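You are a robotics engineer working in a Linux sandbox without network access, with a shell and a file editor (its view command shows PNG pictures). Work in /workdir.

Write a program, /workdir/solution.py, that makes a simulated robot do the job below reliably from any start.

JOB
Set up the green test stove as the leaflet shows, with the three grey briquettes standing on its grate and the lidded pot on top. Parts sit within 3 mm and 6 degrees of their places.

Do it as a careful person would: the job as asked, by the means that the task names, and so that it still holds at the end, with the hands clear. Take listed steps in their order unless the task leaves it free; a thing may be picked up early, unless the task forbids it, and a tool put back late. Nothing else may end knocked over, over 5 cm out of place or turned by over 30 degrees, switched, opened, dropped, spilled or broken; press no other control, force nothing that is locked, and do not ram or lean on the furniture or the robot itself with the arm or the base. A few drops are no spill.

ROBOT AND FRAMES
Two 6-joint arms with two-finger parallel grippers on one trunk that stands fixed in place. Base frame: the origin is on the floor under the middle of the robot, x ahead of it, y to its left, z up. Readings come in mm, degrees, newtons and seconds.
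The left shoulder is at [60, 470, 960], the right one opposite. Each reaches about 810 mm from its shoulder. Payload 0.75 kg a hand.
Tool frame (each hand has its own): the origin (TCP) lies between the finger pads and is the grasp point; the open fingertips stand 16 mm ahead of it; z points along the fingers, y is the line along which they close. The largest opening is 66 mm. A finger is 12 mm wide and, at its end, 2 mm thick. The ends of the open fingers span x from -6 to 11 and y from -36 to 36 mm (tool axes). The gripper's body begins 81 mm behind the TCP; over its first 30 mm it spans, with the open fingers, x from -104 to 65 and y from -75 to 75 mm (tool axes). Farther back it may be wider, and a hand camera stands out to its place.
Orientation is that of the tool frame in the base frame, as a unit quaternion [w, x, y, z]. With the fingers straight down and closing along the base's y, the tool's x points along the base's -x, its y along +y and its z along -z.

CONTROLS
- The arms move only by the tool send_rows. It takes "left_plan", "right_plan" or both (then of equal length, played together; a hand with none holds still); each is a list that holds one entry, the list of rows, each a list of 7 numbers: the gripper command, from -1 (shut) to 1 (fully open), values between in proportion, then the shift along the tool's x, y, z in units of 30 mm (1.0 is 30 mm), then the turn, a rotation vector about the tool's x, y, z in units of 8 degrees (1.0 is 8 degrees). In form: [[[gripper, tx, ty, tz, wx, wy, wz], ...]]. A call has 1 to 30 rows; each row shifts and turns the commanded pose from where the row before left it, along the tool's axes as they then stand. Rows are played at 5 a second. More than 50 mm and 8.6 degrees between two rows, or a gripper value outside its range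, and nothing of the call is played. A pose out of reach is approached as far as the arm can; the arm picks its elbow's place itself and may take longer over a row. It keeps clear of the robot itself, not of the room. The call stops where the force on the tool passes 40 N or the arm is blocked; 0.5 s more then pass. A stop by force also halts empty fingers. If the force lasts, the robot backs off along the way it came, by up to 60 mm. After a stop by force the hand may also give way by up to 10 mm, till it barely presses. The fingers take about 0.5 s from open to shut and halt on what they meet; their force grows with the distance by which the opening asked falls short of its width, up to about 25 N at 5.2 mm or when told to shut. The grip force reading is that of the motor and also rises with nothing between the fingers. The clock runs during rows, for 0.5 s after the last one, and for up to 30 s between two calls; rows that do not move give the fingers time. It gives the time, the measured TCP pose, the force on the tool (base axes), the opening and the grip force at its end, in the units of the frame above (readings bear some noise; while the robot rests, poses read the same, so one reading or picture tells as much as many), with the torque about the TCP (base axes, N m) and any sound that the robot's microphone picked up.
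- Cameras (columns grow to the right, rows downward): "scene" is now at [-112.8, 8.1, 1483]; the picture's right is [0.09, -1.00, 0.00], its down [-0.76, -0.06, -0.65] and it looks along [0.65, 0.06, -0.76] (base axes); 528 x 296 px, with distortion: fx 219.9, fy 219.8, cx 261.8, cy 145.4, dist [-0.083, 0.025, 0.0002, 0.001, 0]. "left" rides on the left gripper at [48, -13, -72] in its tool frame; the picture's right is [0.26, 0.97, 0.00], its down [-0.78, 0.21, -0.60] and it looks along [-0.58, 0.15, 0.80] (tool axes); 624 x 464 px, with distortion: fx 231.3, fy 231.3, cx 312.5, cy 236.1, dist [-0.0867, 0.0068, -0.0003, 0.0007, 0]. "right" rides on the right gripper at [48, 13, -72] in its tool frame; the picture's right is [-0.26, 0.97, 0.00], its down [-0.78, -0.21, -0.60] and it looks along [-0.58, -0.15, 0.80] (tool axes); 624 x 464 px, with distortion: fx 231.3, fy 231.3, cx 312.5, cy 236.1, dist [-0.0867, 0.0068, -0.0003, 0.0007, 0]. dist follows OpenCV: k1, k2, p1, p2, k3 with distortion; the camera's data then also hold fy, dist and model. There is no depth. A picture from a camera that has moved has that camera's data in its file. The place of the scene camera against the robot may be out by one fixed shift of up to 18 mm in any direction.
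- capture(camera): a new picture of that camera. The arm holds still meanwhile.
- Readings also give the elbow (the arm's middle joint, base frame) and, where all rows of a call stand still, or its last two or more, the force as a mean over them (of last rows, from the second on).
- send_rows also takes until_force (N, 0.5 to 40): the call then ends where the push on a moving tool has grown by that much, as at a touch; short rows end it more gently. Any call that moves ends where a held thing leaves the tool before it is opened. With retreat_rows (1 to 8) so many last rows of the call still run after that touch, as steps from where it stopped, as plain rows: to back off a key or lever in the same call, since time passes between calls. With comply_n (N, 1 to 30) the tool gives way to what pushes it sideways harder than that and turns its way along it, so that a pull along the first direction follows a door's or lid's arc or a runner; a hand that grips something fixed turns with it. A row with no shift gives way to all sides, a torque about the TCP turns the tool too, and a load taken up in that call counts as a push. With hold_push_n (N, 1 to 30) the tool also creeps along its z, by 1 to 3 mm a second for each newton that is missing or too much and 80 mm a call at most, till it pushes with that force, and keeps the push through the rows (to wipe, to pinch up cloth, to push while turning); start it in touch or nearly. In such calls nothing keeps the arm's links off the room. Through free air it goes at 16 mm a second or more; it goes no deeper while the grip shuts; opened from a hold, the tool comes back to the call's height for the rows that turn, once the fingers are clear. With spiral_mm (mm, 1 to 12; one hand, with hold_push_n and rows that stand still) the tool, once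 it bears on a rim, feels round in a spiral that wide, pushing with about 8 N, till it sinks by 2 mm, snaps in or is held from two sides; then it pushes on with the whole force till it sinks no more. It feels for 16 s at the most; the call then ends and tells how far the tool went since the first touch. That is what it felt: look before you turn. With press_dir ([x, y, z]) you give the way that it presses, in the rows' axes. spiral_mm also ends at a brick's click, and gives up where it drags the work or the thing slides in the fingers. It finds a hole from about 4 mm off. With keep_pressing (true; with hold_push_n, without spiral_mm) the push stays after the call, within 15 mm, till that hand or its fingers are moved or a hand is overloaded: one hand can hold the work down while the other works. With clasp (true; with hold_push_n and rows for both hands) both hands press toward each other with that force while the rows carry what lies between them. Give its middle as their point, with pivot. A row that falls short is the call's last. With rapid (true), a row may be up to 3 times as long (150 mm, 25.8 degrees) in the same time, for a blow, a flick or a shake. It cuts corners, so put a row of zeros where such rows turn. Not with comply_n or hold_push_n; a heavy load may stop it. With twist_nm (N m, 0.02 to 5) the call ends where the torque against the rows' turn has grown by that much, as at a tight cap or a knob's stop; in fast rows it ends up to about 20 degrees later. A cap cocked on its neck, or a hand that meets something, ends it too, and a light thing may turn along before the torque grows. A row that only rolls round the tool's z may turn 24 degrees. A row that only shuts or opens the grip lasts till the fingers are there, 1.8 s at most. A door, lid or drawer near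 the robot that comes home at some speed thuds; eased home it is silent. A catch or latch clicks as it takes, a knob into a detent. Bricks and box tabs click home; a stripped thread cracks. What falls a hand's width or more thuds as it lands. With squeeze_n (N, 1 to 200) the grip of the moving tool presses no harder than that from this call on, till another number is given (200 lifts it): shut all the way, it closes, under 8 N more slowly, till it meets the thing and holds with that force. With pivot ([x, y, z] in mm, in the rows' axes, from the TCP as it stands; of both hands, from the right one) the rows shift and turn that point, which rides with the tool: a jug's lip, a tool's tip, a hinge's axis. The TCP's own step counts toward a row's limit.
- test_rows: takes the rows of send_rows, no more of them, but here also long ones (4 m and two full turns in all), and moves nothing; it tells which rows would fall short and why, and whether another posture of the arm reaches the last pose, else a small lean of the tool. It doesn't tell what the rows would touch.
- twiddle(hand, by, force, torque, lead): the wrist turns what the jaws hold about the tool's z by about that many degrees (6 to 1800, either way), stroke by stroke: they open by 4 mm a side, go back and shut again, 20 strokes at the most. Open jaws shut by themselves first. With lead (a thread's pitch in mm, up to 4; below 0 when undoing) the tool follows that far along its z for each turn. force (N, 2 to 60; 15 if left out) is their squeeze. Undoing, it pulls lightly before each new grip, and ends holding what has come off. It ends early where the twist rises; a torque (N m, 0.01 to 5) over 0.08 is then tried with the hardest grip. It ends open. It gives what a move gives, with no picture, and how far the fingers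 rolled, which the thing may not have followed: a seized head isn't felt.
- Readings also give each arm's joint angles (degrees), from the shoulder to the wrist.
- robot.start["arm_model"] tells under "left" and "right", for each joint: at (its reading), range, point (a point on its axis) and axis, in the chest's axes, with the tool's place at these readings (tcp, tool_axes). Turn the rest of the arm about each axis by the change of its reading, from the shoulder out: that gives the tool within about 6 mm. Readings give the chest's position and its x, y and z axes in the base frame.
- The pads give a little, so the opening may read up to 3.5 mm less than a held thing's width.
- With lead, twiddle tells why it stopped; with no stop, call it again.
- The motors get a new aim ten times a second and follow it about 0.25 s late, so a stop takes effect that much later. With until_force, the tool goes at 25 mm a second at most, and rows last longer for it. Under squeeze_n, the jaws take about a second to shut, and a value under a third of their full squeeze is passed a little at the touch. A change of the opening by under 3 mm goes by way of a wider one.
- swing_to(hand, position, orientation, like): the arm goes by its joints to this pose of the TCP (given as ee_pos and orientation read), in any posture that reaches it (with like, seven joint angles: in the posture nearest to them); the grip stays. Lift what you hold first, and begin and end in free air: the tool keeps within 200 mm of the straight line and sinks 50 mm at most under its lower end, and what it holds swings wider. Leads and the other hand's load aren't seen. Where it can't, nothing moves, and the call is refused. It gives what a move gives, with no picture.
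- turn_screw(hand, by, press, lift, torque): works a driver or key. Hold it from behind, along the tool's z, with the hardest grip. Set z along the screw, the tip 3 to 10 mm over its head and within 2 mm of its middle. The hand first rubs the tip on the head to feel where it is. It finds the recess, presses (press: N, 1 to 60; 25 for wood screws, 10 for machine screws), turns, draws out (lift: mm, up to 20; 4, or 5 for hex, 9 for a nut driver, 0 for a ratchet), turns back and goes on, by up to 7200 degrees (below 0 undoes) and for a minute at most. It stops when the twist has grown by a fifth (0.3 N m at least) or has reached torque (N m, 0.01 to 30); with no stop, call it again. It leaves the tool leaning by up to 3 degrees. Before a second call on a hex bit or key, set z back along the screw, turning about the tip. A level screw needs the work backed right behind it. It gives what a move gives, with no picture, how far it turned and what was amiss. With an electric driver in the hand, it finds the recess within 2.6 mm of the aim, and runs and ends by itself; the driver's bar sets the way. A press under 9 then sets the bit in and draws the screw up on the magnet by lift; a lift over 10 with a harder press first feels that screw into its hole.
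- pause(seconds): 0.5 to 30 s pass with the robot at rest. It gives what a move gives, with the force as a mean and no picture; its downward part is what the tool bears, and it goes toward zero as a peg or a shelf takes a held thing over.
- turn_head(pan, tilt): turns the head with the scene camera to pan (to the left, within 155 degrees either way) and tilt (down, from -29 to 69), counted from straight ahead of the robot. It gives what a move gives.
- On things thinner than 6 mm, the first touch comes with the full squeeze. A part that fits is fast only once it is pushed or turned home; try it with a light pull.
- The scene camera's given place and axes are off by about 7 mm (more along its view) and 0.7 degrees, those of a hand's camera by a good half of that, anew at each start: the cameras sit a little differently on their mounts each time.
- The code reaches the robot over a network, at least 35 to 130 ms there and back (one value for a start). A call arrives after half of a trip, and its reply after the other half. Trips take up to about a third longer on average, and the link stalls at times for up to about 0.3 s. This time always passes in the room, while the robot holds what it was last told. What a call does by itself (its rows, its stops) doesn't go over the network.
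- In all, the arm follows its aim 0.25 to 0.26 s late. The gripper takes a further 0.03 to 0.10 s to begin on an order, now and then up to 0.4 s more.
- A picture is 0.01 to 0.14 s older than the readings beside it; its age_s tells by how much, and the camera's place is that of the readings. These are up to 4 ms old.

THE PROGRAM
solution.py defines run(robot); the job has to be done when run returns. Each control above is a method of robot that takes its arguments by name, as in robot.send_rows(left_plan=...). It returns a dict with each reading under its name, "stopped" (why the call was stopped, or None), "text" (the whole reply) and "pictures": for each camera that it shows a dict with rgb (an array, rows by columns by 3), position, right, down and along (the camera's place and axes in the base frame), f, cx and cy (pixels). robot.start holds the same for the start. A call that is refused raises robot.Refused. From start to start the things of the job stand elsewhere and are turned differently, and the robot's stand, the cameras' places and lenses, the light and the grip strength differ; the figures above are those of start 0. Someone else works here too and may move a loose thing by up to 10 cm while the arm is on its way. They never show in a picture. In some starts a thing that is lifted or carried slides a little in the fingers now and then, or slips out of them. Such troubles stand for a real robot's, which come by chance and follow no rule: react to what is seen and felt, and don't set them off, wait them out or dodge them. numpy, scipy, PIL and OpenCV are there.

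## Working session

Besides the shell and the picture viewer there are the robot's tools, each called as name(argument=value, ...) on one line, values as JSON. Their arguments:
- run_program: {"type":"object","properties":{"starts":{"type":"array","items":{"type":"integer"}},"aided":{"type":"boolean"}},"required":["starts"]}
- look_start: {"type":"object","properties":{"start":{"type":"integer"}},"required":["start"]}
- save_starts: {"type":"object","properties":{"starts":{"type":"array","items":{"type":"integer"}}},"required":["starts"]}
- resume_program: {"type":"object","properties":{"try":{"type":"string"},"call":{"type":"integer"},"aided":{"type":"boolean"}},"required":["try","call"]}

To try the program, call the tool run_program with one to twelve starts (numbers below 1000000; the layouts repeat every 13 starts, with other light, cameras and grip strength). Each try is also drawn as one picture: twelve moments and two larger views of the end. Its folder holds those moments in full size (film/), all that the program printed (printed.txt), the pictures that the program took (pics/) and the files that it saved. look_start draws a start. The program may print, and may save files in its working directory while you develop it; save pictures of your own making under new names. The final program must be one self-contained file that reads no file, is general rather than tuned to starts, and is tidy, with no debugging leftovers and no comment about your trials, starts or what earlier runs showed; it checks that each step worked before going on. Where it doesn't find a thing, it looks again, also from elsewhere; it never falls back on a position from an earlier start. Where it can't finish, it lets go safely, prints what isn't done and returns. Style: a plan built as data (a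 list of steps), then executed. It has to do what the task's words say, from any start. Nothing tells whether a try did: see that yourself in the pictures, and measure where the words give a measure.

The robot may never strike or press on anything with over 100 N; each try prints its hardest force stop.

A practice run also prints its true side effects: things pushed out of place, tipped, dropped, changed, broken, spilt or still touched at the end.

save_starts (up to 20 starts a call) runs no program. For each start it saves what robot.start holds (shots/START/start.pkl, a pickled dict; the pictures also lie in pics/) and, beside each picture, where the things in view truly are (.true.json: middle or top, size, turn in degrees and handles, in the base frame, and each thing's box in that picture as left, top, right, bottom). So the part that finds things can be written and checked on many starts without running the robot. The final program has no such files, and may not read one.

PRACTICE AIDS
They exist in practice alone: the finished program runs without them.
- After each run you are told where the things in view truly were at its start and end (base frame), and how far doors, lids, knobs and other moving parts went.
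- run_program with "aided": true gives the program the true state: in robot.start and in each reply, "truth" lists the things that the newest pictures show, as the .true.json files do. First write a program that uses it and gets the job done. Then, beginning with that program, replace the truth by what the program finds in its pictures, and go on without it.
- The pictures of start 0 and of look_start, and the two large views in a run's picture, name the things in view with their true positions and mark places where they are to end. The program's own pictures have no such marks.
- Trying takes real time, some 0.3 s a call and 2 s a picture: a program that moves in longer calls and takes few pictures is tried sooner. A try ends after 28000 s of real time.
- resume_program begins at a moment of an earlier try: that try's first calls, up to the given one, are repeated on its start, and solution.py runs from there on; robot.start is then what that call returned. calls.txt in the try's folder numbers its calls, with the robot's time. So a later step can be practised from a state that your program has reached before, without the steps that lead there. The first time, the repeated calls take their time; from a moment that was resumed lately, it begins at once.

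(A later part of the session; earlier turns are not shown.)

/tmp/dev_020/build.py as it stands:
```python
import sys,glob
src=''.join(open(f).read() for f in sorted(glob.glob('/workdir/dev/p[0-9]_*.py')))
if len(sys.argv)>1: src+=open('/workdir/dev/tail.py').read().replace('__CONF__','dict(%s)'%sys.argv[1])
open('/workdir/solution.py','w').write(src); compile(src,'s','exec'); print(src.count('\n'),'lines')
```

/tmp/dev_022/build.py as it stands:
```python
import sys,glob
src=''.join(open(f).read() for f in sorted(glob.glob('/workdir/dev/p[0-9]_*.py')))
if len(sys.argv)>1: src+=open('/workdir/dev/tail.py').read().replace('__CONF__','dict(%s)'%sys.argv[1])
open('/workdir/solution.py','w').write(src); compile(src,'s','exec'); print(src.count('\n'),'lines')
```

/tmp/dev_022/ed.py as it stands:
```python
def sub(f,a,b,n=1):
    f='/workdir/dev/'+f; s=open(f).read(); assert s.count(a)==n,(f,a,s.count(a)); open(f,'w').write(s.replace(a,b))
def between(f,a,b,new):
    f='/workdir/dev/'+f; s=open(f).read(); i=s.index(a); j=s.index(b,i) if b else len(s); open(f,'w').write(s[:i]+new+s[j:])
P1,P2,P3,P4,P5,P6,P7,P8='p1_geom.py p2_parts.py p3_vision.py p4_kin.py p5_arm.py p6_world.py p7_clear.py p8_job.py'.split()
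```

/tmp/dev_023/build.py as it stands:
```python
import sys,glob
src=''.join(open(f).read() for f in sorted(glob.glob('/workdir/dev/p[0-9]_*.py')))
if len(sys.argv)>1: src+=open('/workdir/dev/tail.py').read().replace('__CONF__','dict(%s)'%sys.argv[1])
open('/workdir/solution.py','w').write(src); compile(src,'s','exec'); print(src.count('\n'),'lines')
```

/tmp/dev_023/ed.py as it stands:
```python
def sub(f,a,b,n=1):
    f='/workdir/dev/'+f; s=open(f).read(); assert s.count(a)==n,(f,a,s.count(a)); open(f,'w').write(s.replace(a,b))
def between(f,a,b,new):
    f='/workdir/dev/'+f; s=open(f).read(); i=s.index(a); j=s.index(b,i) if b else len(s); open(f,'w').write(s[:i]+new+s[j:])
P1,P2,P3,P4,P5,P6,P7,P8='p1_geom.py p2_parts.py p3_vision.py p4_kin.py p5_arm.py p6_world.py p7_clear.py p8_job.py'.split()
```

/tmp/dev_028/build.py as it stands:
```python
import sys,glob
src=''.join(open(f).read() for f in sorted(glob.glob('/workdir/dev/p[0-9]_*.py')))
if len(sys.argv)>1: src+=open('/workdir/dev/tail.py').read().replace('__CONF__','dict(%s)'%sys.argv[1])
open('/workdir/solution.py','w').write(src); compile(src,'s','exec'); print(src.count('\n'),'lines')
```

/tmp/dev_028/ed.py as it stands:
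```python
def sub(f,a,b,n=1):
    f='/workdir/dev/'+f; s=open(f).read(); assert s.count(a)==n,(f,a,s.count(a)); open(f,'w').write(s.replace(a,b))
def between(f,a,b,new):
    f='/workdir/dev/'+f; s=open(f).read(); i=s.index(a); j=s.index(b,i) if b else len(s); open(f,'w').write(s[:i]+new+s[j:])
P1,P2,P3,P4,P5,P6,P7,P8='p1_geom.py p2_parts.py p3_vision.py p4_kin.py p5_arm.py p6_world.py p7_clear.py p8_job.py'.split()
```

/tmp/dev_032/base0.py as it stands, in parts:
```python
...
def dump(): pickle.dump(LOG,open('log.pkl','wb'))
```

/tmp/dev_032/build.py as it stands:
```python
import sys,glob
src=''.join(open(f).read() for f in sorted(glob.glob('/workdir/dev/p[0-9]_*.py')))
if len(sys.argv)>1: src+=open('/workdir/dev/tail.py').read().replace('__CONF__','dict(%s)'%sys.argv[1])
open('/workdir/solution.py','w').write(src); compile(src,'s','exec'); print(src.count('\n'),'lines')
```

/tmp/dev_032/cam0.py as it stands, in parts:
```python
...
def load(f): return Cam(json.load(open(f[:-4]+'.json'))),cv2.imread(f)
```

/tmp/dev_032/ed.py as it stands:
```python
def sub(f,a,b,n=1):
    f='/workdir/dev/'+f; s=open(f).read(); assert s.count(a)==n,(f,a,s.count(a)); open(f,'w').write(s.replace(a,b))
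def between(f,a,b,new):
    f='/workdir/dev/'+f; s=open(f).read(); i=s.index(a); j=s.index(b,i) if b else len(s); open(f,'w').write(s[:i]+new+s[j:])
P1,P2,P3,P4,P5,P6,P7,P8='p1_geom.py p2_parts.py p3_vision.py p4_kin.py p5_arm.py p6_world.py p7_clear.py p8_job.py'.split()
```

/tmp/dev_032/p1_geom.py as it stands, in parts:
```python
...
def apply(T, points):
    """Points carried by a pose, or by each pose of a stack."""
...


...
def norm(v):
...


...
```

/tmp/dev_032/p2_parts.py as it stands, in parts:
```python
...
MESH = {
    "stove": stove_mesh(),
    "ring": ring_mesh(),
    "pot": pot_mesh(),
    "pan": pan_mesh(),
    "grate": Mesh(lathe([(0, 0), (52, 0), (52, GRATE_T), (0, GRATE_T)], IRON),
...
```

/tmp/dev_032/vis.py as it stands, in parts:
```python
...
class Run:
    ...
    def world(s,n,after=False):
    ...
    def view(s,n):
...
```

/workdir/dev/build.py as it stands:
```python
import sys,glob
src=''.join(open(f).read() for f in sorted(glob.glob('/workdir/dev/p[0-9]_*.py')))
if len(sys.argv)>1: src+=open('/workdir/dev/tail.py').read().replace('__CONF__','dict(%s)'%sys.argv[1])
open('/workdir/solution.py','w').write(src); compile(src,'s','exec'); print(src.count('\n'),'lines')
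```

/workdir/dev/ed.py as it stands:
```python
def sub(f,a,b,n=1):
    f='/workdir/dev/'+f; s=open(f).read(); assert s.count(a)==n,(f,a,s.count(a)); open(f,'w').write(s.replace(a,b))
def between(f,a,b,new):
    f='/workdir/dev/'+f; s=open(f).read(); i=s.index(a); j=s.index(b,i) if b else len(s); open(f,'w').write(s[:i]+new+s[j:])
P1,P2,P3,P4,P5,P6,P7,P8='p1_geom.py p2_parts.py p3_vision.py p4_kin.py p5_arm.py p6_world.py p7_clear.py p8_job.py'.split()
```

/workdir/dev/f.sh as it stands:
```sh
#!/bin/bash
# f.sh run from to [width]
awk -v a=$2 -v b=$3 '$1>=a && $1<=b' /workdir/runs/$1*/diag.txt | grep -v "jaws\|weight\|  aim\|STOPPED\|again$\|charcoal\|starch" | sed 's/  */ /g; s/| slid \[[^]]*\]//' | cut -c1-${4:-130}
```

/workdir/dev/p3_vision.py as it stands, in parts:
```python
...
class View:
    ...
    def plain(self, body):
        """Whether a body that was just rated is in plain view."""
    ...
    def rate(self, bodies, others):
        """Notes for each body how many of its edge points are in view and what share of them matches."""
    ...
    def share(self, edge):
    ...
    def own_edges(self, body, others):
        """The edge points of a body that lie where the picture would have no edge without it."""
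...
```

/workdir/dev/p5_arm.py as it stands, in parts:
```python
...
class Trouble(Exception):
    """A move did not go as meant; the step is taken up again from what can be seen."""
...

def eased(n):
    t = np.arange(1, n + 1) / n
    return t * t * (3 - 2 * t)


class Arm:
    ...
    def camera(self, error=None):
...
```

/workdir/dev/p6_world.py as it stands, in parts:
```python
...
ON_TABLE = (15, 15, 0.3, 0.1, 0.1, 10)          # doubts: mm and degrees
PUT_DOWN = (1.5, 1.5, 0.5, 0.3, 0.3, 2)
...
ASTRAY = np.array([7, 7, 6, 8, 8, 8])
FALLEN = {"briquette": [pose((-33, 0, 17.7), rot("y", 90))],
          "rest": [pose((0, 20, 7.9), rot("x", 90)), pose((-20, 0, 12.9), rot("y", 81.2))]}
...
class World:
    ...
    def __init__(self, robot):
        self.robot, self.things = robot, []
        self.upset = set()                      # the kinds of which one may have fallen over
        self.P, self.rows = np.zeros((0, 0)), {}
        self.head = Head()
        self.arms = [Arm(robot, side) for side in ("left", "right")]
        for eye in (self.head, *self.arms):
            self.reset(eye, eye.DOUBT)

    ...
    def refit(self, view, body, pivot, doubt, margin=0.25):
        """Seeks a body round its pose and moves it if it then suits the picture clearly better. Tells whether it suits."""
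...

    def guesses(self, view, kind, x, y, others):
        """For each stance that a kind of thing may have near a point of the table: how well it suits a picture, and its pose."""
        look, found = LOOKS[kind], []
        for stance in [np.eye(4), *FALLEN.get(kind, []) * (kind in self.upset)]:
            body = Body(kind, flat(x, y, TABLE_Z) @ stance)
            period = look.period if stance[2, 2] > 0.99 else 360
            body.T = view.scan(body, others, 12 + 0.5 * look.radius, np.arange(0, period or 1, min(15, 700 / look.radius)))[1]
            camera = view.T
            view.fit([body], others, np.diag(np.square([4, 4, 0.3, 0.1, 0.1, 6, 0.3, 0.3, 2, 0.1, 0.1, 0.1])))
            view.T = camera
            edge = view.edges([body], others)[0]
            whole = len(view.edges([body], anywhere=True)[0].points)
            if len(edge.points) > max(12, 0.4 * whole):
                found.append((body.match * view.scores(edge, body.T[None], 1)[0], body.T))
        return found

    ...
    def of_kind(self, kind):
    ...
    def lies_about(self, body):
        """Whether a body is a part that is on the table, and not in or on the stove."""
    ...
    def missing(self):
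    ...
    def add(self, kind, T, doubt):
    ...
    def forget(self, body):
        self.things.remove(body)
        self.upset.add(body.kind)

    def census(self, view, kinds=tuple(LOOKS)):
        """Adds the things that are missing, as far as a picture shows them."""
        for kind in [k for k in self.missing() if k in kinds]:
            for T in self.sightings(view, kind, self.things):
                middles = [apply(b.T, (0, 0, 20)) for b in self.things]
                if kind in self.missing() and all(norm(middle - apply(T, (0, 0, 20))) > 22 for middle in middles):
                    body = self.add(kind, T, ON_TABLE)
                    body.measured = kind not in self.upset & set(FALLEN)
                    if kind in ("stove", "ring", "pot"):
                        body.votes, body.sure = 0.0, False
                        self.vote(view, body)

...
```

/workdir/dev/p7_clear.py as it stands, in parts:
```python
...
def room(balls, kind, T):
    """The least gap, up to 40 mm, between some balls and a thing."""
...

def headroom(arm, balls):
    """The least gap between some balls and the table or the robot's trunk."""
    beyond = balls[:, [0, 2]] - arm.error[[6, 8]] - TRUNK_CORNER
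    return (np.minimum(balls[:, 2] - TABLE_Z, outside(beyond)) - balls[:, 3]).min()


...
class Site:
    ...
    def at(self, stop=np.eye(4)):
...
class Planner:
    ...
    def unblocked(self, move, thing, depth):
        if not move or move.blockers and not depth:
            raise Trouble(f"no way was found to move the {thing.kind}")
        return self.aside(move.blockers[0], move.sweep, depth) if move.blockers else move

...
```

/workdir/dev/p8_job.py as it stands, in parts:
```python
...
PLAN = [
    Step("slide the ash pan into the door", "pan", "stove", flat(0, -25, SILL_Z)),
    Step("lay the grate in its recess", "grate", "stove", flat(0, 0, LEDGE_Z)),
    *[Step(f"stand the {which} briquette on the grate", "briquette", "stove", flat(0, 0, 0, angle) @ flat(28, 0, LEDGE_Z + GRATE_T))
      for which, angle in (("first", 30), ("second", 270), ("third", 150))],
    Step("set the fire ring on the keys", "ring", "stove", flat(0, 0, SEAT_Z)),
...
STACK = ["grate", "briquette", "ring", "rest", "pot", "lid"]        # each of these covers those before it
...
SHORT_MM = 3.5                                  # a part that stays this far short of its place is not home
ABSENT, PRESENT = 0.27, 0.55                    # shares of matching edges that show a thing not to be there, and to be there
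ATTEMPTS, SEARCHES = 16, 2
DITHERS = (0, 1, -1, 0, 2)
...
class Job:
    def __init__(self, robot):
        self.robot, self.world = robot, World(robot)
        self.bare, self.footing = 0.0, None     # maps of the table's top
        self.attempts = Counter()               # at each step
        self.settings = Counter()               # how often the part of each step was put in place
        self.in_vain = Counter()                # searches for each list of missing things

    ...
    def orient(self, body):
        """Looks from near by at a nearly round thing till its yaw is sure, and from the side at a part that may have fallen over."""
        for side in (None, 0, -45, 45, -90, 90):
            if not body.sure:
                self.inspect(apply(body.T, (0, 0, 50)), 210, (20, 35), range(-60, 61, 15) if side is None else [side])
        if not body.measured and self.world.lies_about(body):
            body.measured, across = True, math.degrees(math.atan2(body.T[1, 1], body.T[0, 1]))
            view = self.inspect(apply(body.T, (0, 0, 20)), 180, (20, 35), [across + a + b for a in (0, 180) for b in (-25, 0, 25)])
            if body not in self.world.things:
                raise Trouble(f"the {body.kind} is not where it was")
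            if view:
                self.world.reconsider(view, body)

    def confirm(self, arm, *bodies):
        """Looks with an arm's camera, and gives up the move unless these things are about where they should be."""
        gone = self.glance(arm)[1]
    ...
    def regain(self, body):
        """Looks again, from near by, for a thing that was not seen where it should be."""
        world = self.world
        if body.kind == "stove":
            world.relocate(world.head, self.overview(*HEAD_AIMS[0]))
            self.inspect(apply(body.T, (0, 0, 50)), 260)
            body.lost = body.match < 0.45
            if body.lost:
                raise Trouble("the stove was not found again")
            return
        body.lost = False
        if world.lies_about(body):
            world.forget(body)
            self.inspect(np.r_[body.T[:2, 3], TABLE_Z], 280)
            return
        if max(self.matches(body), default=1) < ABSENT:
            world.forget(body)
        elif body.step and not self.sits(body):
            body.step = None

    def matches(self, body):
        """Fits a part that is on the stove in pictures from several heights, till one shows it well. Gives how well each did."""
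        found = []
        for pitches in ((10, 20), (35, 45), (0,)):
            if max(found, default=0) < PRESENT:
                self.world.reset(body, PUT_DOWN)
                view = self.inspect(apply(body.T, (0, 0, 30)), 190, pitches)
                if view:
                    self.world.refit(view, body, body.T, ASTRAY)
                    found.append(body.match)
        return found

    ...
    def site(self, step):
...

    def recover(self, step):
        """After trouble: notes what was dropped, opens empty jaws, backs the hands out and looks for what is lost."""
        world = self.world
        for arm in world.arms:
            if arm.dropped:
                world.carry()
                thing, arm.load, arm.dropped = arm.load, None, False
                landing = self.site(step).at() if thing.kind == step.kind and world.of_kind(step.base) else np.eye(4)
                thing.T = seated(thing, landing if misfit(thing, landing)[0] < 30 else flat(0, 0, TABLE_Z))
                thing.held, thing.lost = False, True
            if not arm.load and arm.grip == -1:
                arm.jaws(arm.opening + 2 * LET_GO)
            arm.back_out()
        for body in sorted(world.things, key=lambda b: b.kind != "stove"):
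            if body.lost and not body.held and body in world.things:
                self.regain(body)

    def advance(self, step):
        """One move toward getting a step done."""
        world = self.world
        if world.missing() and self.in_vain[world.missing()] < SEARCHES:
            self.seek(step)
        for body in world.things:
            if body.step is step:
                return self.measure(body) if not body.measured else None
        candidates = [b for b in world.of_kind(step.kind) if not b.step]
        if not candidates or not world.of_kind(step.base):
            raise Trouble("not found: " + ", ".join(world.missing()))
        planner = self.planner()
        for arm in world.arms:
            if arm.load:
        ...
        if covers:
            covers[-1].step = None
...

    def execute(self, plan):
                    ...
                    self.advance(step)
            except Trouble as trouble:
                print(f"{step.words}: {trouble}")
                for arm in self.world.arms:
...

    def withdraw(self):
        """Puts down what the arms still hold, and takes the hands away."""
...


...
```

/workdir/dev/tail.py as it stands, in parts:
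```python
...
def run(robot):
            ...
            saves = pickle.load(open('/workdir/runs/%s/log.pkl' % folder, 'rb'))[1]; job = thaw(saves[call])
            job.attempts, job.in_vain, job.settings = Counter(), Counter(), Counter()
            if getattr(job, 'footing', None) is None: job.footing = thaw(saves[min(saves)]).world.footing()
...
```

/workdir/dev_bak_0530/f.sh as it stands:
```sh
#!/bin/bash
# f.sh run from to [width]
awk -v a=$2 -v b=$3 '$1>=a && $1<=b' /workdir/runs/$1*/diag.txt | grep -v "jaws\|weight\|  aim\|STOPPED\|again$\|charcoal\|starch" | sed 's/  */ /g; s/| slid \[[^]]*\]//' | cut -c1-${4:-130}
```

```bash
cd /workdir && cat > dev/t16.py <<'E'
# presence tests: for hand looks near the stove, match and own share of each step's part, present or not
exec(open('dev/vis.py').read())
out=[]
for name in sys.argv[2:]:
    R=Run(name)
    for n,s in sorted(R.snaps.items()):
        if s[1]=='scene': continue
        W,e=R.world(n,True)
        if e.load or not W.of_kind('stove'): continue
        S=W.of_kind('stove')[0]
        if norm(e.camera()[:2,3]-S.T[:2,3])>200 or e.camera()[2,3]<930: continue
        v=None; J=Job.__new__(Job); J.world=W
        done=[b.step for b in W.things if b.step]
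        nxt=next((st for st in PLAN if not any(st is d for d in done)),None)
        tests=[(b,1) for b in W.things if b.step is not None and done and b.step is max(done,key=lambda d:[i for i,p in enumerate(PLAN) if p is d][0])]
        if nxt is not None and W.of_kind(nxt.base): tests.append((None,0))
        for b,present in tests:
            v=v or R.view(n)[1]
            if b is None: b=W.add(nxt.kind,J.site(nxt).at(),PUT_DOWN)
            v.rate([b],W.things)
            if not v.plain(b): continue
            W.refit(v,b,b.T,ASTRAY); o=v.own_edges(b,W.things)
            out.append((b.kind,present,b.match,b.seen,v.share(o),len(o.points),name,n))
pickle.dump(out,open(sys.argv[1],'wb'))
E
export OMP_NUM_THREADS=1; (timeout 560 python3 dev/t16.py /tmp/a.pkl 036_start65 036_start67 036_start69 036_start71 &  timeout 560 python3 dev/t16.py /tmp/b.pkl 036_start66 036_start68 036_start70 036_start72; wait); python3 - <<'E'
import pickle,numpy as np
o=pickle.load(open('/tmp/a.pkl','rb'))+pickle.load(open('/tmp/b.pkl','rb'))
for k in ('pan','grate','briquette','ring','rest','pot','lid'):
    for p in (1,0):
        a=np.array([x[2:6] for x in o if x[0]==k and x[1]==p])
        if len(a): print('%-9s %d n=%2d match %s own %s pts %s'%(k,p,len(a),np.percentile(a[:,0],[0,10,50,90,100]).round(2),np.percentile(a[:,2],[0,10,50,90,100]).round(2),np.percentile(a[:,3],[0,50]).round()))
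E
```

```text
pan       0 n=10 match [0.08 0.1  0.17 0.26 0.27] own [0.09 0.1  0.16 0.25 0.29] pts [ 98. 103.]
grate     1 n=13 match [0.55 0.59 0.72 0.8  0.88] own [0.28 0.42 0.53 0.77 0.81] pts [44. 73.]
briquette 1 n=80 match [0.45 0.62 0.76 0.84 0.91] own [0.42 0.61 0.76 0.91 0.96] pts [ 48. 108.]
briquette 0 n=61 match [0.07 0.12 0.22 0.45 0.92] own [0.   0.06 0.16 0.33 0.62] pts [  0. 115.]
ring      1 n= 7 match [0.78 0.82 0.87 0.92 0.93] own [0.8  0.84 0.88 0.93 0.93] pts [149. 163.]
ring      0 n=25 match [0.06 0.07 0.09 0.12 0.19] own [0.03 0.04 0.06 0.1  0.18] pts [ 97. 169.]
rest      1 n=34 match [0.54 0.63 0.68 0.79 0.81] own [0.53 0.62 0.69 0.83 0.89] pts [ 27. 139.]
rest      0 n=14 match [0.05 0.07 0.13 0.84 0.9 ] own [0.   0.   0.05 0.72 0.83] pts [ 0. 78.]
pot       1 n=27 match [0.47 0.65 0.73 0.87 0.94] own [0.29 0.62 0.76 0.89 0.94] pts [ 16. 248.]
pot       0 n=18 match [0.11 0.12 0.25 0.81 0.88] own [0.   0.   0.17 0.26 0.38] pts [  0. 194.]
lid       1 n=22 match [0.75 0.84 0.91 0.95 0.97] own [0.75 0.82 0.9  0.96 0.99] pts [ 64. 118.]
lid       0 n=28 match [0.08 0.16 0.57 0.77 0.88] own [0.   0.   0.07 0.18 0.22] pts [ 0. 62.]
```

```bash
cd /workdir && dev/f.sh 037_start82 493 549 150; dev/f.sh 037_start82 823 850 150
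```

```text
 493 1034 PICK rest [374.3 8.6 749.9] right pitch 10 w 16 cost 0.6 to [375. -35. 750.]
 500 1056 look right st76 pa79 po90 gr60 br91 re83 re80 br49 re91
 502 1058 look right st79 pa84 gr72 br79 re79 re75 br58 re77
 509 1068 look right st56 pa85 re83 re89 br80 re73
 511 1071 look right st77 pa81 po90 gr76 br81 re82 br51 RE70  tilt 0.2 true 0
 513 1076 look right st88 ri59 gr92 br74 re100 br74 RE79  tilt 0.2 true 0 off [-1.1 1.2 85.5]
 515 1079 look right st88 ri62 pa81 po67 gr87 br76 re100 br78 RE79  tilt 0.1 true 0 off [-1. 0.1 44.8]
 517 1082 look right st83 ri69 pa65 po64 gr91 br76 re92 br67 RE91  tilt 0.1 true 0 off [-0.6 -0.2 15.9]
 520 1086 look right st94 ri69 pa71 po74 gr100 br82 re81 RE86  tilt 0.1 true 0 off [ 0.1 -0.6 -0.7]
 520 1086 insert table True [ 0.1 -0.6 -0.7]
 524 1092 TRUTH black pot rest [353.0, -38.0, 770.0] 30.0 tilt 0
 524 1092 look right st83 ri54 pa84 po82 gr91 br90 br84 br76 re81
 524 1092 PUT rest [ 0.4 -0.2 0.6] 
 524 1092 PICK rest [375.4 -35.1 749.8] right pitch 0 w 16 cost 0.5 to [395. -55. 750.]
 528 1101 look right st74 ri60 pa89 po82 gr86 br75 br76 br68 re84
 530 1104 look right st85 pa82 po61 gr92 br73 br78 br72 re86
 535 1110 look right st89 ri83 pa63 po52 gr90 br89 re56 br78 re67
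 537 1114 look right st81 ri48 pa90 po84 gr83 br75 br64 RE73  tilt 0.2 true 0
 538 1117 TROUBLE the rest slipped out
 541 1121 REGAIN rest [395.3 -54. 750. ]
 541 1121 FORGET rest [395.3 -54. 750. ] 0.73 226
 548 1139 TRUTH black pot rest [-243.0, -445.0, 20.0] 111.0 tilt 0
 548 1139 look left st78 ri90 pa85 po71 gr54 br72 re90 br53
 548 1139 found re(670,-460,133,lying) missing ()
 548 1139 PICK ring [ 554.9 -153.8 750.7] right pitch 0 w 10 cost 41.8 to [395. -80. 750.]
 823 1714 PICK rest [441.3 199.9 749.6] left pitch 10 w 16 cost 4.0 to goal
 827 1722 look left st67 re77 ri83 re56
 829 1725 look left st83 re77 ri90
 835 1732 look left st76 re82
 837 1736 look left st78 RE80 ri89 re65  tilt 0.6 true 1
 839 1736 DROP rest
 839 1736 TROUBLE the rest slipped out
 842 1746 REGAIN rest [461.3 135.5 750. ]
 842 1746 FORGET rest [461.3 135.5 750. ] 0.80 253
 846 1751 TRUTH black pot rest [473.0, 112.0, 8.0] 49.0 tilt 90
 846 1751 look left st65 le71 po78 br68 br51 br51 ri91 re81
 849 1769 look scene st88 le81 pa71 li97 po89 br39! br35! re58 ri89 re72
```

```bash
cd /workdir && python3 - <<'E'
exec(open('dev/ed.py').read())
sub(P6,'''        self.upset = set()                      # the kinds of which one may have fallen over''','''        self.vanished = []                      # the things that were forgotten, at their last places''')
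sub(P6,'''        for stance in [np.eye(4), *FALLEN.get(kind, []) * (kind in self.upset)]:''','''        for stance in [np.eye(4), *self.falls(kind, (x, y))]:''')
sub(P6,'''    def guesses(self, view, kind, x, y, others):''','''    def falls(self, kind, point):
        """The ways in which a part may have fallen over at a point: none, unless one of its kind vanished near by."""
        return FALLEN.get(kind, []) * any(b.kind == kind and norm(b.T[:2, 3] - point) < 250 for b in self.vanished)

    def guesses(self, view, kind, x, y, others):''')
sub(P6,'''        self.upset.add(body.kind)''','''        self.vanished.append(body)''')
between(P6,'''                middles = [apply(b.T, (0, 0, 20)) for b in self.things]''','''                    if kind in ("stove", "ring", "pot"):''','''                if kind in self.missing() and not any(overlap(kind, T, b) for b in self.things):
                    body = self.add(kind, T, ON_TABLE)
                    body.measured = not self.falls(kind, T[:2, 3])
''')
sub(P7,'''def headroom(arm, balls):''','''def overlap(kind, T, body):
    """Whether a thing at a pose would take up much of the same space as another."""
    core = (apply(T, MESH[kind].quads.reshape(-1, 3)).mean(0), 0)
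    return (norm(apply(T, (0, 0, 20)) - apply(body.T, (0, 0, 20))) < 22
            or kind in FALLEN and room(np.array([np.r_[core]]), body.kind, body.T) < 3)


def headroom(arm, balls):''')
sub(P5,'''def eased(n):''','''class Impasse(Trouble):
    """As far as is known, there is no move to be tried."""


def eased(n):''')
sub(P7,'''raise Trouble(f"no way was found to move''','''raise Impasse(f"no way was found to move''')
sub(P8,'''raise Trouble("not found: "''','''raise Impasse("not found: "''')
E
python3 dev/t15.py 2>&1 | tail -1; grep -n "found\|DROP\|TRUTH" runs/037_start79/diag.txt | cut -c1-130 | head -20
```

```text
IndexError: list index out of range
3:   8   20   found st(462,103,-40) le(429,575,2) ri(491,-90,99) pa(364,-212,-10) li(647,-97,0) po(637,298,11) gr(470,286,-0) br(3
17:  37  113 DROP briquette
24:  44  126 TRUTH grey test briquette [377.0, -74.0, 767.0] 46.0 tilt 90
26:  44  126   found br(529,-324,139,lying) missing ()
36:  60  152 DROP pan
43:  67  167 TRUTH silver ash pan [339.0, -123.0, 780.0] -7.0 tilt 19
44:  67  167 TRUTH grey test briquette [378.0, -70.0, 768.0] 44.0 tilt 90
59: 108  299 TROUBLE not found: pan
74: 149  433 TROUBLE not found: pan
76: 150  436 TROUBLE not found: pan
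78: 150  436 TROUBLE not found: pan
80: 150  436 TROUBLE not found: pan
82: 150  436 TROUBLE not found: pan
84: 150  436 TROUBLE not found: pan
86: 150  436 TROUBLE not found: pan
88: 150  436 TROUBLE not found: pan
90: 150  436 TROUBLE not found: pan
92: 150  436 TROUBLE not found: pan
94: 150  436 TROUBLE not found: pan
96: 150  436 TROUBLE not found: pan
```

```bash
cd /workdir && python3 - <<'E'
exec(open('dev/ed.py').read())
between(P7,'def overlap(kind, T, body):','def headroom(','''def clash(T, body):
    """Whether the middle of a thing at a pose would lie in another thing, or about at its middle."""
    middle = apply(T, (0, 0, 20))
    return norm(middle - apply(body.T, (0, 0, 20))) < 22 or room(np.r_[middle, 0][None], body.kind, body.T) < 4


''')
sub(P6,'overlap(kind, T, b)','clash(T, b)')
# job
sub(P8,'''ABSENT, PRESENT = 0.27, 0.55 ''','''ABSENT, PRESENT = 0.27, 0.5  ''')
sub(P8,'''ATTEMPTS, SEARCHES = 16, 2''','''ATTEMPTS, IMPASSES, SEARCHES = 24, 2, 2''')
sub(P8,'''        self.attempts = Counter()               # at each step
''','''        self.attempts, self.impasses = Counter(), Counter()     # at each step
''')
sub(P8,'''        if max(self.matches(body), default=1) < ABSENT:
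            world.forget(body)''','''        if max(self.matches(body), default=ABSENT) < (ABSENT if body.step else PRESENT):
            world.forget(body)''')
between(P8,'''                if view:
                    self.world.refit(view, body, body.T, ASTRAY)''','''        return found''','''                if view:
                    self.world.refit(view, body, body.T, ASTRAY)
                    edge = view.own_edges(body, self.world.things)
                    found += [view.share(edge)] * (len(edge.points) > 20)
''')
sub(P8,'''                thing.held, thing.lost = False, True
''','''                thing.held, thing.lost = False, True
                for body in self.exposed(thing):
                    body.lost = True
''')
sub(P8,'''    def recover(self, step):''','''    def exposed(self, thing):
        """The uppermost parts on the stove that a thing may have upset in falling."""
        placed = [b for b in self.world.things if b.step and b.kind in STACK]
        top = max([b.kind for b in placed], key=STACK.index, default=None)
        return [b for b in placed if b.kind == top and norm(b.T[:2, 3] - thing.T[:2, 3]) < 120]

    def recover(self, step):''')
between(P8,'''            except Trouble as trouble:
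                print(f"{step.words}: {trouble}")''','''    def withdraw''','''            except Impasse as impasse:
                self.impasses[step.words] += 1
                if self.impasses[step.words] > IMPASSES:
                    raise
                print(f"{step.words}: {impasse}")
                for body in self.world.of_kind(step.kind):
                    body.lost |= self.world.lies_about(body)
                for arm in self.world.arms:
                    arm.mishaps = []
            except Trouble as trouble:
                print(f"{step.words}: {trouble}")
                for arm in self.world.arms:
                    arm.mishaps.append(arm.q)

''')
sub('tail.py','job.attempts, job.in_vain, job.settings = Counter(), Counter(), Counter()','job.attempts, job.in_vain, job.settings, job.impasses = Counter(), Counter(), Counter(), Counter(); job.world.vanished = getattr(job.world, "vanished", [])')
E
sed -n '/def execute/,/def withdraw/p' dev/p8_job.py; grep -n "upset" dev/*.py | cut -c1-150
```

```text
    def execute(self, plan):
        """Takes the first step that is not done, again and again."""
        while self.undone(plan):
            step = self.undone(plan)[0]
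            self.attempts[step.words] += 1
            if self.attempts[step.words] > ATTEMPTS:
                raise Trouble("could not " + step.words)
            for arm in self.world.arms if self.attempts[step.words] == 1 else ():
                arm.mishaps = []
            try:
                self.recover(step)
                if next(iter(self.undone(plan)), None) is step:
                    self.advance(step)
            except Impasse as impasse:
                self.impasses[step.words] += 1
                if self.impasses[step.words] > IMPASSES:
                    raise
                print(f"{step.words}: {impasse}")
                for body in self.world.of_kind(step.kind):
                    body.lost |= self.world.lies_about(body)
                for arm in self.world.arms:
                    arm.mishaps = []
            except Trouble as trouble:
                print(f"{step.words}: {trouble}")
                for arm in self.world.arms:
                    arm.mishaps.append(arm.q)

    def withdraw(self):
dev/p8_job.py:405:        """The uppermost parts on the stove that a thing may have upset in falling."""
dev/t13.py:4:    W,e=R.world(n); W.upset.add(sys.argv[2]); v=W.look(e)[0]; tr=[t for t in R.snaps[n][4] if sys.argv[2] in t['name']]
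dev/t15.py:5:    W,e=R.world(n); W.upset.add(kind); v=W.look(e)[0]; g=W.guesses
```

```bash
cd /workdir && python3 - <<'E'
exec(open('dev/ed.py').read())
between(P8,'''        placed = [b for b in self.world.things if b.step and b.kind in STACK]''','''    def recover(self, step):''','''        placed = [b for b in self.world.things if b.step and b.kind in STACK]
        top = max([b.kind for b in placed], key=STACK.index, default=None)
        return [b for b in placed if b.kind == top and top not in ("grate", "ring") and norm(b.T[:2, 3] - thing.T[:2, 3]) < 120]

''')
E
for d in runs/036_start*; do echo "$(basename $d): $(cut -c1-90 $d/printed.txt | sed 's/.*: the/the/' | tr '\n' ';')"; done; cat dev/sum.py | head -30; ls runs/036_start65 runs/036_start65/film | head -40
```

```text
036_start65: the ring slipped out;the rest slipped out;
036_start66: the lid slipped out;
036_start67: the ring is not where it was;the stove is not where it was;
036_start68: the pan slipped out;
036_start69: the briquette is not where it was;
036_start70: the grate is not where it was;the stove is not where it was;the stove is not where it was;the pot is not where it was;
036_start71: 
036_start72: 
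036_start73: the pot is not where it was;
036_start74: 
036_start76: 
036_start77: 
import sys,glob,re,collections
for d in sorted(glob.glob('/workdir/runs/%s_*'%sys.argv[1]),key=lambda d:int(re.findall(r'start(\d+)',d)[0])):
    try: L=open(d+'/diag.txt').read().split('\n')
    except OSError: print(d,'no diag'); continue
    n=int(re.findall(r'start(\d+)',d)[0]); o=''; ev=[]
    for l in L:
        w=l.split()
        if len(w)<3: continue
        if w[2]=='PICK': o+=' '+w[3][:2]+(re.findall(r'(left|right) pitch',l)[0][0].upper())+re.findall(r'pitch (\d+)',l)[0]+('' if 'goal' in l else '>')
        if w[2]=='insert' and w[3]!='table': o+='+' if w[4]=='True' else '-'
        if w[2]=='PUT' and 'true' in l: o+='%.1f'%float(re.findall(r'true \[ *([\d.]+)',l)[0])
        if w[2]=='DROP': o+='D'
        if w[2]=='TRUTH' and not (int(w[-1])>20 or float(w[-4].strip('],'))<700 ): continue
        if w[2] in('TROUBLE','TRUTH','REGAIN','FORGET','STOPPED','SOUND'): ev.append(w[0]+' '+' '.join(w[2:])[:70].replace('TROUBLE the','!').replace('stopped in row','row').replace('the force on the tool passed its limit at','')); o+=w[2][0].lower() if w[2]!='TROUBLE' else '!'
    print('%d(L%d)'%(n,n%13),o,'|',' '.join(L[-2].split()[:4]), 'CRASH' if 'Traceback' in '\n'.join(L) else '')
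    if len(sys.argv)>2:
        for e in ev[:int(sys.argv[2])]: print('      ',e)
runs/036_start65:
calls.txt
diag.txt
film
film.png
log.pkl
pics
printed.txt
solution.py

runs/036_start65/film:
00_0s.png
01_53s.png
02_87s.png
03_126s.png
04_178s.png
05_253s.png
06_329s.png
07_465s.png
08_644s.png
09_848s.png
10_945s.png
11_1098s.png
```

```bash
cd /workdir
python3 dev/build.py "drop=dict(rest=0.3,ring=0.25,pot=0.35,lid=0.35,pan=0.35,grate=0.25)" && python3 -m pyflakes solution.py 2>&1 | head
```

```text
2110 lines
python3.13: No module named pyflakes
```

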